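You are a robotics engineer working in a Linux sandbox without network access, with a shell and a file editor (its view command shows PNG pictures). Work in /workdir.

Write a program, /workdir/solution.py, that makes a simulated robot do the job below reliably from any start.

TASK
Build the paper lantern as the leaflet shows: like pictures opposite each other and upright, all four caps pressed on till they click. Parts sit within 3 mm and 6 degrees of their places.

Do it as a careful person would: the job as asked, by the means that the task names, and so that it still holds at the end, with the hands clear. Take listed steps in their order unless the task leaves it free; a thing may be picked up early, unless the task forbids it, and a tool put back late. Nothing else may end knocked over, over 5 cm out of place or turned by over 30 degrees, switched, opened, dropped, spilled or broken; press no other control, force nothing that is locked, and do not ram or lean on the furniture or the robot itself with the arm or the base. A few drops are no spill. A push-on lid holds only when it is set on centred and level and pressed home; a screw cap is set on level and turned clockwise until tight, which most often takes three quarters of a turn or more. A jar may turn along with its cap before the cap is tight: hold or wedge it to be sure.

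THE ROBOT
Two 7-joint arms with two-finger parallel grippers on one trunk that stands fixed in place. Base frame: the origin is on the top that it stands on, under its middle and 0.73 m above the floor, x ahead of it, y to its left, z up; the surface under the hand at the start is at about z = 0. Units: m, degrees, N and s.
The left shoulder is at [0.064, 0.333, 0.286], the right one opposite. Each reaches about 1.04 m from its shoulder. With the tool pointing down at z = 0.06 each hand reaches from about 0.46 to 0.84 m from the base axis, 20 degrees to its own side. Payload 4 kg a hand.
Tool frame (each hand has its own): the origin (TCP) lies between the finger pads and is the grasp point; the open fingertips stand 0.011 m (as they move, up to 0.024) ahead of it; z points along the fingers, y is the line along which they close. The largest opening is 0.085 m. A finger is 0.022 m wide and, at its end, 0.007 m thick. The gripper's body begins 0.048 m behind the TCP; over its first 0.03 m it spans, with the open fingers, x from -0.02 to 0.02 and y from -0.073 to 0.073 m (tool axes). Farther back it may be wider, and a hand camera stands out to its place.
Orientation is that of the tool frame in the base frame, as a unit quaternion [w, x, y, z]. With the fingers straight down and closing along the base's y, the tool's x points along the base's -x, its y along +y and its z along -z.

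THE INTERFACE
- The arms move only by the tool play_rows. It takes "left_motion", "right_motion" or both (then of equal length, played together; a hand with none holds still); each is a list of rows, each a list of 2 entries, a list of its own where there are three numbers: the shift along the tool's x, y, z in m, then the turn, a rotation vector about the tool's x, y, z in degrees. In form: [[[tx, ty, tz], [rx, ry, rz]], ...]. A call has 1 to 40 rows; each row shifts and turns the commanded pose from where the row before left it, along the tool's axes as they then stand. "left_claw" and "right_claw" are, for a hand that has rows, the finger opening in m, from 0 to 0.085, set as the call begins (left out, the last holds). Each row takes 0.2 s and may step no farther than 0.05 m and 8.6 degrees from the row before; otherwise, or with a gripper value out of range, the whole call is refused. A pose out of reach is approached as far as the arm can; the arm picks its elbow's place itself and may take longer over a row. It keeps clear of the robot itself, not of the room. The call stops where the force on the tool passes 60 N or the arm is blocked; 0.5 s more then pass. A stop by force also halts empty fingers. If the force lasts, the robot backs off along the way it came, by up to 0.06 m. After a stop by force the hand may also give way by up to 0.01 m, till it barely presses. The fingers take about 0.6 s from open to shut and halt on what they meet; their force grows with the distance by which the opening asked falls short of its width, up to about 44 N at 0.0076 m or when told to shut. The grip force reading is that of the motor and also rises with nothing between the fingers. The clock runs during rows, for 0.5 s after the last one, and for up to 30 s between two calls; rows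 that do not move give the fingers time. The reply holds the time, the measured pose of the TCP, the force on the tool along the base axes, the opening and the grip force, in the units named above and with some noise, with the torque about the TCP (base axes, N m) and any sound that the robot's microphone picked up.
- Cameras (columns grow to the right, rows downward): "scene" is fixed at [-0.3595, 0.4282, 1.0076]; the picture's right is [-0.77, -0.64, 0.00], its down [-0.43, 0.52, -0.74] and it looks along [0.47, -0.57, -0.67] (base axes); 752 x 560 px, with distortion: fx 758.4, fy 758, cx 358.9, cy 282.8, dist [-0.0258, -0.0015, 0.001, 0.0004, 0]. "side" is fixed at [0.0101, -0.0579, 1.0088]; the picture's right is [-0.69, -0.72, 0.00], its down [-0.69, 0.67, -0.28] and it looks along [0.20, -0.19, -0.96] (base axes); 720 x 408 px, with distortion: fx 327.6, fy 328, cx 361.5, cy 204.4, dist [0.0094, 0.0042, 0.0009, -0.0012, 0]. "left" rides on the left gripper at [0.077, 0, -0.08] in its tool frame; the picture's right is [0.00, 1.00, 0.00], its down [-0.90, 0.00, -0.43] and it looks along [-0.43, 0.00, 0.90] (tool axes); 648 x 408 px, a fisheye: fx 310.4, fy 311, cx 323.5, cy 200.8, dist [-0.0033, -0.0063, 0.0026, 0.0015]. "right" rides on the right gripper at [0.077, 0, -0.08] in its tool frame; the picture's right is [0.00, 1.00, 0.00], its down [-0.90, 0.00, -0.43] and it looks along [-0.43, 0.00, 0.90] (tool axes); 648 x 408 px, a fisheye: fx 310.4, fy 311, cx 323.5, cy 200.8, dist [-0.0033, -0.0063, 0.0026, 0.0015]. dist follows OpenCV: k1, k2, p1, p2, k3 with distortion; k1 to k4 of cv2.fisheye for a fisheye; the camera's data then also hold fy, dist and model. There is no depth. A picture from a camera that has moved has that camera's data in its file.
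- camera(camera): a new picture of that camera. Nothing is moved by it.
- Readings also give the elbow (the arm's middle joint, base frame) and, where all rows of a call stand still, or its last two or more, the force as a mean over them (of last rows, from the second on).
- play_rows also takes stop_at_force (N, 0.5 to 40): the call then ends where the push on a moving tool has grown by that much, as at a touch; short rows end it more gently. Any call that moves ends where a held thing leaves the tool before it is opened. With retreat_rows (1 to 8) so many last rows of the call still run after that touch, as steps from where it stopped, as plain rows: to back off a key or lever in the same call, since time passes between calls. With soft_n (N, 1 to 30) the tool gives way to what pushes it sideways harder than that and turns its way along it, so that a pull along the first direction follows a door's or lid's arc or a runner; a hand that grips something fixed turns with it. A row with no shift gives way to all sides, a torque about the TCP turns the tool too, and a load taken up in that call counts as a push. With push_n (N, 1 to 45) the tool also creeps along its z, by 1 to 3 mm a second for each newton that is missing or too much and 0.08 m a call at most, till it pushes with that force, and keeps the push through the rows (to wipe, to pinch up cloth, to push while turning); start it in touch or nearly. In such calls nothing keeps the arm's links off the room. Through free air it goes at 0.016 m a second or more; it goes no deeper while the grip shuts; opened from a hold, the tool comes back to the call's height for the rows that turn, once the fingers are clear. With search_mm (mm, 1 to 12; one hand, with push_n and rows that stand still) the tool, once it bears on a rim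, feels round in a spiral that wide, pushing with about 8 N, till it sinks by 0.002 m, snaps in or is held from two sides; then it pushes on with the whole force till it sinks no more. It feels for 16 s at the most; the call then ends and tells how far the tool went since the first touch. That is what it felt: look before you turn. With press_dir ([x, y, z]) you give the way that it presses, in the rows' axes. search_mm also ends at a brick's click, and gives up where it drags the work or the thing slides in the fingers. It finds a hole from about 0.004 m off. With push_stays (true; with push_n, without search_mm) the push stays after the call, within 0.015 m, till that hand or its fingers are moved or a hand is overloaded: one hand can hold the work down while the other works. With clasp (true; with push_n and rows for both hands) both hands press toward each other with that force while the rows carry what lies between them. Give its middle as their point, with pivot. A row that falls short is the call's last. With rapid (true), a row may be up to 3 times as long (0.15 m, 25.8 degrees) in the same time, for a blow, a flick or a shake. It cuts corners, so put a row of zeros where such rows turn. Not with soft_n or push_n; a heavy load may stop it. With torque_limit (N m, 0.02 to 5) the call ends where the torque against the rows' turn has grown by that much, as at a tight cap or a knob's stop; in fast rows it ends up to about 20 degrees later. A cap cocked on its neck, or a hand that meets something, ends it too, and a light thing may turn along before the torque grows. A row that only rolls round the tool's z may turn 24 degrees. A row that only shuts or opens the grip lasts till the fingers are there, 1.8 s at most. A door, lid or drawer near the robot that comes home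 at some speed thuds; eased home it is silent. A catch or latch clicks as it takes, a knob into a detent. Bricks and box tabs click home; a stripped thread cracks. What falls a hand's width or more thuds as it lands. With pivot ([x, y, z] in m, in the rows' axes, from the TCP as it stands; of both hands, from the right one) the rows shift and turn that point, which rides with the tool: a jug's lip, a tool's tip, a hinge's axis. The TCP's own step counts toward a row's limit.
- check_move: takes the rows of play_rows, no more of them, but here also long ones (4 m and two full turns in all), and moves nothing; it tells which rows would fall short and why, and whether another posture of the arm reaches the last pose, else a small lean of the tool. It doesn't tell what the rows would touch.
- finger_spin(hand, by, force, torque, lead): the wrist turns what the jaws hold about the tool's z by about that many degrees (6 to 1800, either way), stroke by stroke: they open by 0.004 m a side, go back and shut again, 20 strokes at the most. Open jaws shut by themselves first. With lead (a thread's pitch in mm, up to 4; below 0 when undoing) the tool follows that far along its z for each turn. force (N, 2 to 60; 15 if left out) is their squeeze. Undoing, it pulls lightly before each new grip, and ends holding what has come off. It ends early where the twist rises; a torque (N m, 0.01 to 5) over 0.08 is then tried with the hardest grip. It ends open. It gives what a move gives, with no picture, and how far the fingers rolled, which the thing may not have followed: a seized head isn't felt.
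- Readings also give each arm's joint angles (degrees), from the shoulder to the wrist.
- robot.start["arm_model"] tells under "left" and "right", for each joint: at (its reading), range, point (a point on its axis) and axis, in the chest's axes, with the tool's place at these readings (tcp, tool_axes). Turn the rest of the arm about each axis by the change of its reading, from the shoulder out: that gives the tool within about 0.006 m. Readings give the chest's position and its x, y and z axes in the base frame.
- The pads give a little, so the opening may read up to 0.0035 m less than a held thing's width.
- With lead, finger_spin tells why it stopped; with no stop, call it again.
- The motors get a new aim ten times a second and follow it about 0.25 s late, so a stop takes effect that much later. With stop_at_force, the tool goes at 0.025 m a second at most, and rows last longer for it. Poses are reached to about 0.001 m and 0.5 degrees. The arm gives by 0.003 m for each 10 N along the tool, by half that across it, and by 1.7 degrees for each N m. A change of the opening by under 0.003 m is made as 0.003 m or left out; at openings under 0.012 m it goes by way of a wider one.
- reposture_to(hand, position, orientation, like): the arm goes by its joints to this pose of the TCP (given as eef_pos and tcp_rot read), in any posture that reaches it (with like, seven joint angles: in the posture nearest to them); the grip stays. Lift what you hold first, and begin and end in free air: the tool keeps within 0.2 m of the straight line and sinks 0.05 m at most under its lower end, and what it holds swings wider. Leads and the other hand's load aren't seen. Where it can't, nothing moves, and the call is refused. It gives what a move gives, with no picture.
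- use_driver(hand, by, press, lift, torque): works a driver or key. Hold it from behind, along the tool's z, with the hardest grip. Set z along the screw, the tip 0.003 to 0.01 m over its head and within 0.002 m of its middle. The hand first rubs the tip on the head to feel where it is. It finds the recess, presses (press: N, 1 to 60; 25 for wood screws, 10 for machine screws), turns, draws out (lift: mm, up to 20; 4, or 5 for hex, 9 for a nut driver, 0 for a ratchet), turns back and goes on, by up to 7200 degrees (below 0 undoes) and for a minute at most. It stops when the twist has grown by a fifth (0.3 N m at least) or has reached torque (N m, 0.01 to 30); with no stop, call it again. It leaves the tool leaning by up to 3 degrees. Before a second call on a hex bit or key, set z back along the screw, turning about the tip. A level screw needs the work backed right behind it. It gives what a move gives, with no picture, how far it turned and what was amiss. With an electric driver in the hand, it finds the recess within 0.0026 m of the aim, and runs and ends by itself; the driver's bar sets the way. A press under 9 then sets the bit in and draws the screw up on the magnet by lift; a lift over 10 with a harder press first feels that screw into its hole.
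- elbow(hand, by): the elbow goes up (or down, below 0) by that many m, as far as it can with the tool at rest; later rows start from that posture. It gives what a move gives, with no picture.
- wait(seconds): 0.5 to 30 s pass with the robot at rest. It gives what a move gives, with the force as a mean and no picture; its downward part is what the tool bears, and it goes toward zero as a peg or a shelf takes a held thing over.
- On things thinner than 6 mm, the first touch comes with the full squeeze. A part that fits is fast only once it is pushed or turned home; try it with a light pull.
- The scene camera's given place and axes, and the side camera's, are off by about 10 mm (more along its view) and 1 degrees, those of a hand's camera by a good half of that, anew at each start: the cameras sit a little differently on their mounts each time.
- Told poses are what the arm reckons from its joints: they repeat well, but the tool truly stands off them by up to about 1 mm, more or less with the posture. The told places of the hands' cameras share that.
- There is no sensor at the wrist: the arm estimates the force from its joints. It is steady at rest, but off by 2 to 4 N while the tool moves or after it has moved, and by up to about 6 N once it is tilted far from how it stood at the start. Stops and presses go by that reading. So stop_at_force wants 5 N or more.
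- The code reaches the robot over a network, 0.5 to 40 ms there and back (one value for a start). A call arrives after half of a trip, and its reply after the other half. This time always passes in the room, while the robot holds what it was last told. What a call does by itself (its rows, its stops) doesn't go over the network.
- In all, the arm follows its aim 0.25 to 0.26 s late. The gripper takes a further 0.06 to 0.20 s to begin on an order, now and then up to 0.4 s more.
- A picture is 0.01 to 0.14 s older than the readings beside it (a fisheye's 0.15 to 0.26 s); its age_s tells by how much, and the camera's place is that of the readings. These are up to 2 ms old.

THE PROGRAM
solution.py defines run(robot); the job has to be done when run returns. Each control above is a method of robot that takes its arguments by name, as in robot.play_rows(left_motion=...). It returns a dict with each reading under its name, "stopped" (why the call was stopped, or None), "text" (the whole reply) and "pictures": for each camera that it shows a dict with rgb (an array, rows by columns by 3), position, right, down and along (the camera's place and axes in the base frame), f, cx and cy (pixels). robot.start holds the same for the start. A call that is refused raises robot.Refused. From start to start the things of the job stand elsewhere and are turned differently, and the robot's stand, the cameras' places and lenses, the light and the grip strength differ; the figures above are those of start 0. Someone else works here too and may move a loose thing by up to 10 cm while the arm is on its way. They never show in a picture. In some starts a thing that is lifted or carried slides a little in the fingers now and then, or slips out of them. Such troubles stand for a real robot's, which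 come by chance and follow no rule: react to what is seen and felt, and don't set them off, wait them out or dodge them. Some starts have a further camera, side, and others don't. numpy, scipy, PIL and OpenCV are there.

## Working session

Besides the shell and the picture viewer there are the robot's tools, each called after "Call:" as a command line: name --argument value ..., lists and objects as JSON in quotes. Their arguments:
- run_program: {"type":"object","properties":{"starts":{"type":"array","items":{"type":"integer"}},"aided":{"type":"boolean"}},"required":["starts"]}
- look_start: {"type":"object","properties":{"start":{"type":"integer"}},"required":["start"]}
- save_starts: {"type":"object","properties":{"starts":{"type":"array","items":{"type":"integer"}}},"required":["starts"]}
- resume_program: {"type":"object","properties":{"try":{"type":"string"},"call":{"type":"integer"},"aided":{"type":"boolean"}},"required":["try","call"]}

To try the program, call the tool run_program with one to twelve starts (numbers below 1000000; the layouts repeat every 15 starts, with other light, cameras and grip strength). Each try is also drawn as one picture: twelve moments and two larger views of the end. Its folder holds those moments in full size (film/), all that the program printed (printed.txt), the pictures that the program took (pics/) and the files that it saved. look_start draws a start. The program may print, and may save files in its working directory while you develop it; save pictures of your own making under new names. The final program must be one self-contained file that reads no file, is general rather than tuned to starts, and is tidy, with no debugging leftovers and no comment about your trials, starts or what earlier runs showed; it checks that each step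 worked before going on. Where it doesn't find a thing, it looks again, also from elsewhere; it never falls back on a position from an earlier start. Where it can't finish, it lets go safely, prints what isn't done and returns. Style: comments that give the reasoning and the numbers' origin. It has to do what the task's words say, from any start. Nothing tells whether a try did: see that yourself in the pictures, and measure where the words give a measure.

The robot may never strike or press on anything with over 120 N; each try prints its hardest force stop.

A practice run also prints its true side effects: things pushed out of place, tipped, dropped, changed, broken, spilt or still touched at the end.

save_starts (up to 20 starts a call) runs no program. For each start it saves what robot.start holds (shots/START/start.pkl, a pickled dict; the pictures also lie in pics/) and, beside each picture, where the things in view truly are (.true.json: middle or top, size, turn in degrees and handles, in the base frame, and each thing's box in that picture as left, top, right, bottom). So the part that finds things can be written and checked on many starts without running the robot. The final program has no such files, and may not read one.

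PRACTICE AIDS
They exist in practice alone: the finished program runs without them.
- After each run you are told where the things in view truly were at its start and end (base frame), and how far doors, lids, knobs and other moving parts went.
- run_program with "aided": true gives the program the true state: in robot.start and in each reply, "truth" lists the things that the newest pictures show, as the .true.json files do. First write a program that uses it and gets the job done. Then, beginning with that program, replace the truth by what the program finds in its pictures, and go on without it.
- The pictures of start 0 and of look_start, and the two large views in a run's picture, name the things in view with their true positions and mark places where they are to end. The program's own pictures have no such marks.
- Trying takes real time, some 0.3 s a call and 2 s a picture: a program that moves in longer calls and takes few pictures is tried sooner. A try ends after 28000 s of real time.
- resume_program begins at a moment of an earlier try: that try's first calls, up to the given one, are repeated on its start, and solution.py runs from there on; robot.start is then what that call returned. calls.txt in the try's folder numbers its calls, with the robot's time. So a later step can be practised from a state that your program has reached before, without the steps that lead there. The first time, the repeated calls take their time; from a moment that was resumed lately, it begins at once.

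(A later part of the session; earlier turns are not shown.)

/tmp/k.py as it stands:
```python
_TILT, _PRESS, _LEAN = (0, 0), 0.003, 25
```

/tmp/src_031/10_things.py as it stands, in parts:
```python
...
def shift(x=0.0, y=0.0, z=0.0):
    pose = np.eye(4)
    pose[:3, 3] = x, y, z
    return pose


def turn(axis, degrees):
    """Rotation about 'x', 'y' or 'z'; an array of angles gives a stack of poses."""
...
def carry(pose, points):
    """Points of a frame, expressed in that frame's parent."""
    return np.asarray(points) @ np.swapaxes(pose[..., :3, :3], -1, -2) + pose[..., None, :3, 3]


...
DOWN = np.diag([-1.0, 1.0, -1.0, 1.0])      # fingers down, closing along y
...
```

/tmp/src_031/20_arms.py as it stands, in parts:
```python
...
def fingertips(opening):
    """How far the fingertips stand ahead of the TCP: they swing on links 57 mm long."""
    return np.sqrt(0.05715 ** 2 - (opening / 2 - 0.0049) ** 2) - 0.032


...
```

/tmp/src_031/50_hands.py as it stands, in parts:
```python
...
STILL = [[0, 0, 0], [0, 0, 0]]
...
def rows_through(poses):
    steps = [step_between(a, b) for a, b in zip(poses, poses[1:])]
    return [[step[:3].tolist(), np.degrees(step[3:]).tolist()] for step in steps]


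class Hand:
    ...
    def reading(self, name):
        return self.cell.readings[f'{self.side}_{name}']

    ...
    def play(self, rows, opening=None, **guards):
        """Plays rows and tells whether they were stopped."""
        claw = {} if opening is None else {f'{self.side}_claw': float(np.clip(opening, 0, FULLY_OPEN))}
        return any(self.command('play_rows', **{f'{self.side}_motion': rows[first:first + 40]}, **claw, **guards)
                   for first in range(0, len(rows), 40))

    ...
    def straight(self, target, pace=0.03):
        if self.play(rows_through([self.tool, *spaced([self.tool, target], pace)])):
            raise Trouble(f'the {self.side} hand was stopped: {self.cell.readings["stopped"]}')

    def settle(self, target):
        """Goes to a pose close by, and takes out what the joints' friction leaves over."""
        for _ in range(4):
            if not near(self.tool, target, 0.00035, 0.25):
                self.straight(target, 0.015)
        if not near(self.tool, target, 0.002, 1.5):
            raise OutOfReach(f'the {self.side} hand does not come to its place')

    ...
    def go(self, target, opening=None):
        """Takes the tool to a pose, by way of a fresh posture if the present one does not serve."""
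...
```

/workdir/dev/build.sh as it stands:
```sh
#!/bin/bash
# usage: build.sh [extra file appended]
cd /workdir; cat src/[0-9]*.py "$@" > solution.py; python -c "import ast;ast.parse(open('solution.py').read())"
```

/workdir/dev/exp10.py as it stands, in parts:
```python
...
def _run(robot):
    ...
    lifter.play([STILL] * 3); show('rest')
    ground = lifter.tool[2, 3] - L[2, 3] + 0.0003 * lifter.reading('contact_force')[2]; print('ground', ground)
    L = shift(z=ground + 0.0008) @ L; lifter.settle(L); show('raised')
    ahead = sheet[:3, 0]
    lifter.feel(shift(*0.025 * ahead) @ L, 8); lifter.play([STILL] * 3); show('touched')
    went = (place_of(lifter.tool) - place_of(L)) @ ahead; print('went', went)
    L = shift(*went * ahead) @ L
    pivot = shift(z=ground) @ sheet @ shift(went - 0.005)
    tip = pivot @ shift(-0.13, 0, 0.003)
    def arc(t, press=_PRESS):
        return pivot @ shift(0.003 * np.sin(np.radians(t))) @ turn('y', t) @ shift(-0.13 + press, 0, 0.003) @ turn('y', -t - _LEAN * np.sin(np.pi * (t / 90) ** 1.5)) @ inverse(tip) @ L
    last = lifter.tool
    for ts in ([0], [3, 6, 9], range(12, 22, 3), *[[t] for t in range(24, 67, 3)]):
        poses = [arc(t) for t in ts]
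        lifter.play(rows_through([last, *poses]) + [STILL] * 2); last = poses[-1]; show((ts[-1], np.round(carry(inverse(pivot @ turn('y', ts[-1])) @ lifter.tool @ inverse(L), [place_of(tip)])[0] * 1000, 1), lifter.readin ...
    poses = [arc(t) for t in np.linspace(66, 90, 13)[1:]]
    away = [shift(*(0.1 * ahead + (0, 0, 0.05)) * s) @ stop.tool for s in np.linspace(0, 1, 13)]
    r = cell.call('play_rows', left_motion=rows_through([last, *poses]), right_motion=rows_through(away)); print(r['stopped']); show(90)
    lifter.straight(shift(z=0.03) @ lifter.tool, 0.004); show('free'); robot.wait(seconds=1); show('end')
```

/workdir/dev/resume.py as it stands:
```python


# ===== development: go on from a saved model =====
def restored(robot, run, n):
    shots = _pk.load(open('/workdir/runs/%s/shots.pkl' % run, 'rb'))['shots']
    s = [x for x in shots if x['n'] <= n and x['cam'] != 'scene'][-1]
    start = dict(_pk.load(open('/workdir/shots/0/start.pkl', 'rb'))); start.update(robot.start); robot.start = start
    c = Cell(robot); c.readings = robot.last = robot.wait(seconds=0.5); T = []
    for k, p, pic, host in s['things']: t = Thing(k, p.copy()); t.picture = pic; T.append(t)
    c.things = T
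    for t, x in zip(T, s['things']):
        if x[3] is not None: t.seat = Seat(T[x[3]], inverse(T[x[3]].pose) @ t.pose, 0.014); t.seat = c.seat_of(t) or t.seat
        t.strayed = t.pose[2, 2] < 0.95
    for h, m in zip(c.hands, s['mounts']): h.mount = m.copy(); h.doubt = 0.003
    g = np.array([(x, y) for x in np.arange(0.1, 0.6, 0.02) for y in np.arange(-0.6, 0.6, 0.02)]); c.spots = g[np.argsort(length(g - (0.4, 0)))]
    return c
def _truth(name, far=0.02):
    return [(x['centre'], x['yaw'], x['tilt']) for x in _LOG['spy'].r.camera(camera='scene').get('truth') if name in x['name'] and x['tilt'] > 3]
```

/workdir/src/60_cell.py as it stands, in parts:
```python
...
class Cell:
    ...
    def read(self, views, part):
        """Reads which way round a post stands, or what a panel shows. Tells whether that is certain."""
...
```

```bash
cd /workdir && grep -v "^END" runs/045_start0/printed.txt | sed 's/array//g' | cut -c1-260 | tail -26
```

```text
touched (([449.1, 296.5,  25.9]), [1.5, 1.7, -0.8]) (([452.3, 146.1,  23.8]), [2.0, -0.9, 0.7]) [([0.451, 0.221, 0.003], -179.0, 90)]
went 0.015226226827694322
(0, ([-128.5,    0.2,    2.8]), 0.0, 35.5) (([449. , 295. ,  25.1]), [0.5, 4.8, -0.3]) (([452.7, 145.3,  24. ]), [2.1, -2.2, 1.4]) [([0.451, 0.22, 0.003], -179.0, 90)]
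(9, ([-128.3,    0.1,    2.6]), 0.0, 35.5) (([448.8, 293.7,  44.6]), [0.7, 3.9, 1.6]) (([452.8, 145. ,  24. ]), [2.1, -2.7, 1.4]) [([0.451, 0.219, 0.013], -179.0, 81)]
(21, ([-128.6,    0.6,    3.3]), 0.0, 35.1) (([449.5, 288.7,  69.7]), [0.2, 6.1, 2.4]) (([452.8, 144.9,  24. ]), [2.0, -2.9, 1.5]) [([0.452, 0.216, 0.026], -179.0, 69)]
(24, ([-128.6,    1. ,    3.6]), 0.0, 35.3) (([449.8, 286.5,  75.7]), [1.3, 6.0, 2.4]) (([452.8, 144.8,  24. ]), [2.1, -2.7, 1.4]) [([0.452, 0.214, 0.029], -179.0, 66)]
(27, ([-128.5,    0.8,    3.7]), 0.0, 35.4) (([449.7, 284.1,  81.2]), [0.4, 6.3, 4.0]) (([452.8, 144.8,  24. ]), [2.0, -2.8, 1.6]) [([0.452, 0.213, 0.032], -179.0, 63)]
(30, ([-130.3,    1.3,    3.6]), 0.0, 35.0) (([450.2, 282.9,  87.3]), [0.9, 8.0, 5.3]) (([453.1, 144.4,  24. ]), [1.7, -3.4, 1.7]) [([0.452, 0.212, 0.035], -179.0, 60)]
(33, ([-130.2,    1.1,    3.5]), 0.0, 35.0) (([450.1, 279.8,  92.4]), [1.4, 8.8, 5.8]) (([453.1, 144.1,  23.9]), [1.9, -3.9, 1.9]) [([0.452, 0.21, 0.038], -179.0, 57)]
(36, ([-125. ,    0.4,    4.5]), 0.0, 35.3) (([449.6, 271.7,  95.1]), [1.0, -2.0, 0.8]) (([451.9, 147.6,  24. ]), [2.3, 1.4, 0.4]) [([0.452, 0.224, 0.003], -179.0, 90)]
(39, ([-124.8,   -0.1,    4.4]), 0.0, 35.7) (([449.2, 268. ,  99.4]), [3.0, 0.0, 0.2]) (([452.2, 147.2,  24. ]), [2.5, 1.3, 0.4]) [([0.452, 0.224, 0.003], -179.0, 90)]
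(42, ([-124.6,   -0.3,    4.7]), 0.0, 35.0) (([449.1, 263.7, 103.8]), [0.6, 0.2, 1.1]) (([452.2, 147.2,  24. ]), [2.5, 1.2, 0.4]) [([0.452, 0.224, 0.003], -179.0, 90)]
(45, ([-125. ,   -0.1,    4.2]), 0.0, 35.5) (([449.4, 260.1, 107.8]), [-0.2, -1.5, 2.0]) (([452.1, 147.3,  24. ]), [2.3, 1.1, 0.4]) [([0.452, 0.224, 0.003], -179.0, 90)]
(48, ([-125.3,   -0.5,    5.2]), 0.0, 35.2) (([449. , 255. , 112.7]), [0.5, -0.7, 0.3]) (([452.1, 147.2,  24. ]), [2.4, 1.2, 0.3]) [([0.452, 0.224, 0.003], -179.0, 90)]
(51, ([-124.9,   -1.2,    4.8]), 0.0, 34.5) (([448.4, 250.1, 115.9]), [-0.2, -1.6, 0.8]) (([452.2, 147.2,  24. ]), [2.5, 1.3, 0.4]) [([0.452, 0.224, 0.003], -179.0, 90)]
(54, ([-125.4,   -0.5,    4.6]), 0.0, 35.5) (([449.3, 245.4, 119.8]), [2.0, -0.5, 0.3]) (([452.2, 147.2,  24. ]), [2.5, 1.1, 0.4]) [([0.452, 0.224, 0.003], -179.0, 90)]
(57, ([-125. ,   -0.4,    5.4]), 0.0, 35.7) (([449.5, 239. , 123.4]), [0.8, 0.7, 2.4]) (([452.2, 147.3,  24. ]), [2.4, 1.1, 0.3]) [([0.452, 0.224, 0.003], -179.0, 90)]
(60, ([-125.5,   -0.4,    5.8]), 0.0, 35.1) (([449.6, 233.1, 127.2]), [1.2, -0.6, 1.8]) (([452.2, 147.3,  24. ]), [2.5, 1.2, 0.4]) [([0.452, 0.224, 0.003], -179.0, 90)]
(63, ([-125.1,   -0.1,    6.1]), 0.0, 35.6) (([449.9, 226.6, 130.1]), [0.1, -0.9, 0.7]) (([452.1, 147.2,  24. ]), [2.4, 1.4, 0.5]) [([0.452, 0.224, 0.003], -179.0, 90)]
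(66, ([-125.4,   -0.2,    6. ]), 0.0, 35.1) (([449.9, 220.3, 133.3]), [1.8, -1.2, 1.9]) (([452.2, 147.3,  24. ]), [2.5, 1.1, 0.5]) [([0.452, 0.224, 0.003], -179.0, 90)]
None
90 (([451. , 160.7, 148.8]), [1.7, 0.2, 0.5]) (([454.7,  46.5,  74.3]), [1.7, 1.1, 0.0]) [([0.452, 0.224, 0.003], -179.0, 90)]
free (([451.2, 160.4, 179. ]), [0.3, -1.3, 0.2]) (([454.6,  46.8,  73.9]), [1.7, 1.1, -0.1]) [([0.452, 0.224, 0.003], -179.0, 90)]
end (([451.2, 160.4, 179. ]), [0.3, -1.3, 0.2]) (([454.6,  46.8,  73.9]), [1.7, 1.1, -0.1]) [([0.452, 0.224, 0.003], -179.0, 90)]
real time 56 s, cpu 2 s
                                                                                                                                                                                                                                                                    
```

```bash
cd /workdir && cat > dev/exp11.py <<'E'


def _run(robot):
    cell = restored(robot, '034_start0', 147); hand = cell.hands[0]
    at = shift(0.55, 0.36, 0)
    hand.go(at @ shift(z=0.08) @ DOWN, 0)
    for op, axis, leans in ((0, 'x', (0, 10, 20, 30, 45, -10, -20, -30, -45)), (0, 'y', (0, 10, 20, 35, -10, -20, -35))):
        for lean in leans:
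            tool = at @ turn(axis, lean) @ DOWN
            tips = np.array([(x, y, fingertips(op)) for x in (-0.011, 0.011) for y in (-0.0065, 0.0065)])
            tool = shift(z=-carry(tool, tips)[:, 2].min()) @ tool
            hand.straight(shift(z=0.03) @ hand.tool); hand.straight(shift(z=0.03) @ tool); hand.settle(shift(z=0.004) @ tool)
            out, last = [], hand.tool
            for k in range(1, 9):
                aim = shift(z=0.004 - 0.0012 * k) @ tool
                hand.play(rows_through([last, aim]) + [STILL] * 2); last = aim
                out.append((round((hand.tool[2, 3] - tool[2, 3]) * 1000, 1), hand.reading('contact_force')[2]))
                if out[-1][1] > 6: break
            print(axis, lean, out[-4:])
    hand.straight(shift(z=0.03) @ hand.tool)
E
dev/build.sh dev/trace.py dev/resume.py dev/exp11.py
```

```text
(no output)
```

Call:
resume_program --try "034_start0" --call 147 --aided true

```text
start 0: the program ran to its end; ended at 444 s after 207 calls; force stops 0; side effects: none; picture: runs/046_start0/film.png
truly, at the start (base frame, m): lantern base middle [0.272, -0.188, 0.013], turned -66.0 degrees; battery candle middle [0.03, -0.193, 0.036], turned 2.0 degrees; grooved post middle [0.342, -0.397, 0.095], turned -106.0 degrees; grooved post middle [0.329, -0.445, 0.095], turned -16.0 degrees; grooved post middle [0.315, -0.493, 0.095], turned -106.0 degrees; grooved post middle [0.301, -0.541, 0.095], turned 164.0 degrees; toadstool panel middle [0.201, 0.03, 0.071], turned -92.0 degrees; fir panel middle [0.246, 0.029, 0.071], turned -92.0 degrees; toadstool panel middle [0.336, 0.026, 0.071], turned -92.0 degrees; fir panel middle [0.291, 0.027, 0.071], turned -92.0 degrees; crown frame middle [0.061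, -0.575, 0.006], turned -9.0 degrees; post cap middle [0.059, -0.069, 0.011], turned -114.0 degrees; post cap middle [0.028, -0.255, 0.011], turned 112.0 degrees; post cap middle [0.17, -0.352, 0.011], turned 143.0 degrees; post cap middle [0.141, -0.434, 0.011], turned -18.0 degrees; panel rack middle [0.266, 0.028, 0.014], turned -92.0 degrees
truly, at the end (base frame, m): lantern base middle [0.272, -0.188, 0.013], turned -66.0 degrees; battery candle middle [0.03, -0.193, 0.036], turned 2.0 degrees; grooved post middle [0.342, -0.397, 0.095], turned -106.0 degrees; grooved post middle [0.329, -0.445, 0.095], turned -16.0 degrees; grooved post middle [0.315, -0.493, 0.095], turned -106.0 degrees; grooved post middle [0.301, -0.541, 0.095], turned 164.0 degrees; toadstool panel middle [0.202, 0.031, 0.071], turned -92.0 degrees; fir panel middle [0.247, 0.029, 0.071], turned -92.0 degrees; toadstool panel middle [0.337, 0.025, 0.071], turned -92.0 degrees; fir panel middle [0.45, 0.231, 0.003], turned -179.0 degrees; crown frame middle [0.061, -0.575, 0.006], turned -9.0 degrees; post cap middle [0.059, -0.069, 0.011], turned -114.0 degrees; post cap middle [0.028, -0.255, 0.011], turned 112.0 degrees; post cap middle [0.17, -0.352, 0.011], turned 143.0 degrees; post cap middle [0.141, -0.434, 0.011], turned -18.0 degrees; panel rack middle [0.268, 0.028, 0.014], turned -92.0 degrees
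```

```bash
cd /workdir && grep -v "^END" runs/046_start0/printed.txt | sed 's/np.float64//g' | cut -c1-260 | tail -26
```

```text
x 0 [((-0.4), 2.1), ((-0.4), 3.6), ((-0.4), 5.6), ((-0.5), 9.5)]
x 10 [((-1.1), 1.0), ((-1.1), 3.2), ((-1.2), 5.2), ((-1.2), 7.2)]
x 20 [((-0.9), -0.9), ((-1.3), 1.9), ((-1.3), 3.0), ((-1.3), 7.2)]
x 30 [((-1.5), 1.3), ((-1.6), 3.6), ((-1.7), 5.8), ((-1.7), 7.9)]
x 45 [((-1.7), 1.1), ((-1.7), 2.6), ((-1.7), 4.6), ((-1.7), 6.5)]
x -10 [((-0.4), 1.1), ((-1.1), 3.2), ((-1.1), 5.1), ((-1.1), 7.2)]
x -20 [((-1.0), -0.1), ((-1.6), 2.6), ((-1.6), 4.6), ((-1.6), 6.5)]
x -30 [((-0.8), 0.6), ((-1.6), 3.5), ((-1.7), 5.3), ((-1.7), 7.3)]
x -45 [((-1.9), 1.5), ((-1.9), 3.6), ((-2.0), 5.7), ((-2.0), 7.6)]
y 0 [((0.5), 0.0), ((-0.5), 2.9), ((-0.5), 4.9), ((-0.5), 6.9)]
y 10 [((0.9), 0.4), ((-0.2), 2.1), ((-0.5), 3.5), ((-0.5), 6.3)]
y 20 [((1.0), 1.2), ((0.0), 1.8), ((-0.5), 3.0), ((-0.6), 6.3)]
y 35 [((1.3), 2.0), ((0.4), 2.1), ((-0.6), 3.7), ((-0.6), 7.4)]
y -10 [((0.3), 0.4), ((-0.3), 2.8), ((-0.3), 4.9), ((-0.3), 7.0)]
y -20 [((-0.5), 0.1), ((-0.5), 3.3), ((-0.5), 5.5), ((-0.5), 7.7)]
y -35 [((0.3), 0.2), ((-0.4), 0.1), ((-0.5), 4.0), ((-0.5), 6.1)]
real time 96 s, cpu 2 s
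                                                                                                                                                                                                                                                                    
```

```bash
cd /workdir && python - <<'E'
s=open('dev/exp10.py').read()
a=s.index('TIP ='); b=s.index('def _run')
s=s[:a]+'''OP = 0.04
TIP = np.array([(x, 0, fingertips(OP) - 0.0005) for x in (-0.011, 0.011)])
def at_edge(tilt, roll):
    turned = turn('y', -3) @ DOWN
    corners = carry(turned, TIP)
    return shift(-corners[:, 0].max(), 0, -corners[:, 2].min()) @ turned

'''+s[b:]
s=s.replace("@ L, 0)","@ L, OP)").replace("@ S, 0)","@ S, OP)").replace("-0.13, 0, 0.003","-0.13, 0, 0.002").replace("press, 0, 0.003","press, 0, 0.002")
s=s.replace("*[[t] for t in range(24, 67, 3)]","*[[t, t + 3] for t in range(27, 67, 6)]")
open('dev/exp10.py','w').write(s)
E
echo "_TILT, _PRESS, _LEAN = (0, 0), 0.002, 30" > /tmp/k.py
dev/build.sh dev/trace.py dev/resume.py dev/exp10.py /tmp/k.py
```

```text
(no output)
```

Call:
resume_program --try "034_start0" --call 147 --aided true

```text
start 0: the program ran to its end; ended at 290 s after 59 calls; force stops 0; side effects: none; picture: runs/047_start0/film.png
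truly, at the start (base frame, m): lantern base middle [0.272, -0.188, 0.013], turned -66.0 degrees; battery candle middle [0.03, -0.193, 0.036], turned 2.0 degrees; grooved post middle [0.342, -0.397, 0.095], turned -106.0 degrees; grooved post middle [0.329, -0.445, 0.095], turned -16.0 degrees; grooved post middle [0.315, -0.493, 0.095], turned -106.0 degrees; grooved post middle [0.301, -0.541, 0.095], turned 164.0 degrees; toadstool panel middle [0.201, 0.03, 0.071], turned -92.0 degrees; fir panel middle [0.246, 0.029, 0.071], turned -92.0 degrees; toadstool panel middle [0.336, 0.026, 0.071], turned -92.0 degrees; fir panel middle [0.291, 0.027, 0.071], turned -92.0 degrees; crown frame middle [0.061, -0.575, 0.006], turned -9.0 degrees; post cap middle [0.059, -0.069, 0.011], turned -114.0 degrees; post cap middle [0.028, -0.255, 0.011], turned 112.0 degrees; post cap middle [0.17, -0.352, 0.011], turned 143.0 degrees; post cap middle [0.141, -0.434, 0.011], turned -18.0 degrees; panel rack middle [0.266, 0.028, 0.014], turned -92.0 degrees
truly, at the end (base frame, m): lantern base middle [0.272, -0.188, 0.013], turned -66.0 degrees; battery candle middle [0.03, -0.193, 0.036], turned 2.0 degrees; grooved post middle [0.342, -0.397, 0.095], turned -106.0 degrees; grooved post middle [0.329, -0.445, 0.095], turned -16.0 degrees; grooved post middle [0.315, -0.493, 0.095], turned -106.0 degrees; grooved post middle [0.301, -0.541, 0.095], turned 164.0 degrees; toadstool panel middle [0.202, 0.031, 0.071], turned -92.0 degrees; fir panel middle [0.247, 0.029, 0.071], turned -92.0 degrees; toadstool panel middle [0.337, 0.025, 0.071], turned -92.0 degrees; fir panel middle [0.449, 0.228, 0.003], turned -179.0 degrees; crown frame middle [0.061, -0.575, 0.006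], turned -9.0 degrees; post cap middle [0.059, -0.069, 0.011], turned -114.0 degrees; post cap middle [0.028, -0.255, 0.011], turned 112.0 degrees; post cap middle [0.17, -0.352, 0.011], turned 143.0 degrees; panel rack middle [0.268, 0.028, 0.014], turned -92.0 degrees; paper lantern leaflet middle [0.526, -0.309, 0.133], turned -96.0 degrees
```

```bash
cd /workdir && grep -v "^END" runs/047_start0/printed.txt | sed 's/array//g' | cut -c1-260 | tail -30
```

```text
  [12] t=256.1 play_rows stopped in row 4 (right hand): the force on the tool changed [] [0.4518, 0.149, 0.0225] F [0.6, 1.8, 1.7] 0.0403 0.1
stop down (([447.6, 413.5, 171.9]), [1.1, 0.4, 0.0]) (([451.8, 149. ,  22.5]), [0.6, 1.8, 1.7]) [([0.45, 0.231, 0.003], -179.0, 90)]
True
  [19] t=262.6 play_rows stopped in row 5 (left hand): the force on the tool changed  [] [0.4483, 0.3134, 0.0234] F [1.1, 0.6, 2.7] 0.04 0.4
lifter down (([448.3, 313.4,  23.4]), [1.1, 0.6, 2.7]) (([451.8, 149.1,  22.6]), [0.7, 2.1, 1.0]) [([0.45, 0.231, 0.003], -179.0, 90)]
rest (([448.3, 313.5,  23.4]), [1.0, 0.6, 2.1]) (([451.8, 149.1,  22.6]), [0.7, 2.2, 1.0]) [([0.45, 0.231, 0.003], -179.0, 90)]
ground 0.000866227493013448
raised (([449.1, 313. ,  24.3]), [0.7, -1.4, 0.3]) (([451.8, 149.2,  22.6]), [0.8, 2.3, 1.0]) [([0.45, 0.231, 0.003], -179.0, 90)]
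  [25] t=268.1 play_rows stopped in row 5 (left hand): the force on the tool changed  [] [0.449, 0.3022, 0.0249] F [1.3, -0.2, -0.3] 0.04 0.0
touched (([449. , 302.2,  24.9]), [0.2, 0.6, 0.6]) (([452. , 146.7,  22.6]), [1.2, 2.2, 0.7]) [([0.45, 0.225, 0.003], -179.0, 90)]
went 0.010962107533959896
(0, ([-129. ,    0.3,    2.2]), 0.04, 0.1) (([449. , 301.1,  25.1]), [1.1, 3.1, 0.1]) (([452.1, 145.8,  22.5]), [1.0, -0.1, 1.3]) [([0.45, 0.224, 0.003], -179.0, 90)]
(9, ([-128.6,    0.5,    3.2]), 0.04, 0.2) (([449.1, 299.9,  45.4]), [-0.3, 3.6, 0.0]) (([452.1, 145.2,  22.5]), [0.6, -0.9, 1.7]) [([0.45, 0.222, 0.013], -179.0, 81)]
(21, ([-128.8,    0.9,    3.7]), 0.04, 0.8) (([449.7, 295. ,  69.8]), [-0.4, 4.4, 1.6]) (([452.3, 145. ,  22.5]), [1.0, -1.7, 2.0]) [([0.451, 0.218, 0.026], -179.0, 68)]
(30, ([-128.9,    0.5,    3.8]), 0.04, 0.6) (([449.4, 287.9,  86. ]), [0.1, 4.7, 3.3]) (([452.4, 144.9,  22.6]), [0.9, -2.2, 2.1]) [([0.451, 0.214, 0.034], -179.0, 59)]
(36, ([-129.1,    0.8,    4. ]), 0.04, 1.8) (([449.8, 281.5,  95.9]), [1.6, 3.9, 4.3]) (([452.4, 144.9,  22.5]), [1.1, -2.0, 1.7]) [([0.451, 0.21, 0.04], -179.0, 53)]
(42, ([-129.1,    1.1,    4.9]), 0.04, 0.6) (([450.3, 273. , 105.6]), [0.2, 3.2, 3.7]) (([452.4, 145. ,  22.5]), [1.0, -1.8, 2.0]) [([0.451, 0.206, 0.046], -179.0, 47)]
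(48, ([-129.1,    0.6,    5.6]), 0.04, 0.6) (([450. , 263.4, 114.2]), [0.6, 4.7, 4.2]) (([452.4, 145. ,  22.5]), [1.1, -1.7, 1.9]) [([0.451, 0.201, 0.05], -179.0, 40)]
(54, ([-129.2,    0.9,    5.1]), 0.04, 0.5) (([450.4, 253.4, 121.4]), [0.1, 1.8, 3.8]) (([452.4, 145.1,  22.5]), [1.2, -1.5, 1.9]) [([0.451, 0.196, 0.054], -179.0, 35)]
(60, ([-129.4,    0.7,    5.5]), 0.04, 1.3) (([450.4, 241.5, 128.7]), [0.0, 3.0, 7.5]) (([452.4, 145.2,  22.5]), [1.0, -1.6, 1.9]) [([0.451, 0.19, 0.058], -179.0, 28)]
(66, ([-130.1,    0.5,    5.5]), 0.04, 0.5) (([450.5, 229. , 135.6]), [0.6, 1.9, 4.7]) (([452.4, 145.3,  22.5]), [1.2, -1.4, 1.8]) [([0.451, 0.184, 0.061], -179.0, 22)]
None
90 (([450.5, 167. , 152.3]), [0.3, 0.0, 1.9]) (([453.8,  45.7,  71.9]), [0.9, 1.0, 0.8]) [([0.451, 0.157, 0.065], -179.0, 1)]
free (([450.8, 167.5, 181.1]), [1.2, -0.2, 0.2]) (([453.8,  46.1,  71.7]), [1.0, 0.9, 0.8]) [([0.449, 0.228, 0.003], -179.0, 90)]
end (([450.8, 167.5, 181.1]), [1.2, -0.2, 0.2]) (([453.8,  46.1,  71.7]), [1.0, 0.9, 0.8]) [([0.449, 0.228, 0.003], -179.0, 90)]
real time 45 s, cpu 1 s
                                                                                                                                                                                                                                                                    
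```

```bash
cd /workdir && ls && ls dev src && wc -l src/*.py && cat dev/build.sh && cat dev/exp10.py
```

```text
dev
log.txt
pics
runs
shots
solution.py
src
start0
dev:
__pycache__
build.sh
cam0.py
common.py
drop.py
ed.py
exp10.py
exp11.py
exp2.py
exp3.py
exp4.py
exp5.py
exp6.py
exp7.py
exp8.py
exp9.py
exp_full_aided.py
exp_panel.py
extra_truth
feas.py
judge.py
lay
layouts.py
lib0.py
mont.py
resume.py
slides.py
src_v1
trace.py

src:
10_things.py
20_arms.py
30_vision.py
40_plans.py
50_hands.py
60_cell.py
70_job.py
   287 src/10_things.py
   247 src/20_arms.py
   451 src/30_vision.py
   239 src/40_plans.py
   264 src/50_hands.py
   444 src/60_cell.py
   388 src/70_job.py
  2320 total
#!/bin/bash
# usage: build.sh [extra file appended]
cd /workdir; cat src/[0-9]*.py "$@" > solution.py; python -c "import ast;ast.parse(open('solution.py').read())"


OP = 0.04
TIP = np.array([(x, 0, fingertips(OP) - 0.0005) for x in (-0.011, 0.011)])
def at_edge(tilt, roll):
    turned = turn('y', -3) @ DOWN
    corners = carry(turned, TIP)
    return shift(-corners[:, 0].max(), 0, -corners[:, 2].min()) @ turned

def _run(robot):
    cell = restored(robot, '034_start0', 147); lifter, stop = cell.hands
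    cell.things = [t for t in cell.things if t.kind != 'panel' or t.host]
    def truth():
        T = robot.r.camera(camera='scene').get('truth')
        return [(x['centre'], x['yaw'], x['tilt']) for x in T if ('panel' in x['name'] and x['centre'][1] > 0.08)]
    def show(what): print(what, *[(np.round(place_of(h.tool) * 1000, 1), h.reading('contact_force')) for h in cell.hands], truth())
    (c, yaw, _), = truth()
    sheet = on_table(c[0], c[1], -90 + wrap(yaw, 90)) @ shift(0.065)
    def pick(hand, frame, tilt):
        poses = [frame @ at_edge(tilt, r) for r in (90, 270)]
        return max(poses, key=lambda p: hand.arm.slack(hand.arm.solve(p)))
    S = pick(stop, sheet @ turn('z', 180) @ shift(-0.005), _TILT[0]); L = pick(lifter, sheet @ shift(-0.135), _TILT[1])
    lifter.go(shift(0, 0.1, 0.15) @ L, OP)
    stop.reposture(stop.raised(40, stop.arm.solve(S)[6]))
    stop.travel(shift(z=0.04) @ S, OP); stop.settle(shift(z=0.012) @ S); stop.feel(shift(z=-0.008) @ S, 7); show('stop down')
    print(lifter.can_follow([shift(z=0.04) @ L, L]))
    lifter.straight(shift(z=0.04) @ L); lifter.settle(shift(z=0.012) @ L); lifter.feel(shift(z=-0.008) @ L, 7); show('lifter down')
    lifter.play([STILL] * 3); show('rest')
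    ground = lifter.tool[2, 3] - L[2, 3] + 0.0003 * lifter.reading('contact_force')[2]; print('ground', ground)
    L = shift(z=ground + 0.0008) @ L; lifter.settle(L); show('raised')
    ahead = sheet[:3, 0]
    lifter.feel(shift(*0.025 * ahead) @ L, 8); lifter.play([STILL] * 3); show('touched')
    went = (place_of(lifter.tool) - place_of(L)) @ ahead; print('went', went)
    L = shift(*went * ahead) @ L
    pivot = shift(z=ground) @ sheet @ shift(went - 0.005)
    tip = pivot @ shift(-0.13, 0, 0.002)
    def arc(t, press=_PRESS):
        return pivot @ shift(0.003 * np.sin(np.radians(t))) @ turn('y', t) @ shift(-0.13 + press, 0, 0.002) @ turn('y', -t - _LEAN * np.sin(np.pi * (t / 90) ** 1.5)) @ inverse(tip) @ L
    last = lifter.tool
    for ts in ([0], [3, 6, 9], range(12, 22, 3), *[[t, t + 3] for t in range(27, 67, 6)]):
        poses = [arc(t) for t in ts]
        lifter.play(rows_through([last, *poses]) + [STILL] * 2); last = poses[-1]; show((ts[-1], np.round(carry(inverse(pivot @ turn('y', ts[-1])) @ lifter.tool @ inverse(L), [place_of(tip)])[0] * 1000, 1), lifter.reading('opening'), lifter.reading('grasp_force')))
    poses = [arc(t) for t in np.linspace(66, 90, 13)[1:]]
    away = [shift(*(0.1 * ahead + (0, 0, 0.05)) * s) @ stop.tool for s in np.linspace(0, 1, 13)]
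    r = cell.call('play_rows', left_motion=rows_through([last, *poses]), right_motion=rows_through(away)); print(r['stopped']); show(90)
    lifter.straight(shift(z=0.03) @ lifter.tool, 0.004); show('free'); robot.wait(seconds=1); show('end')
```

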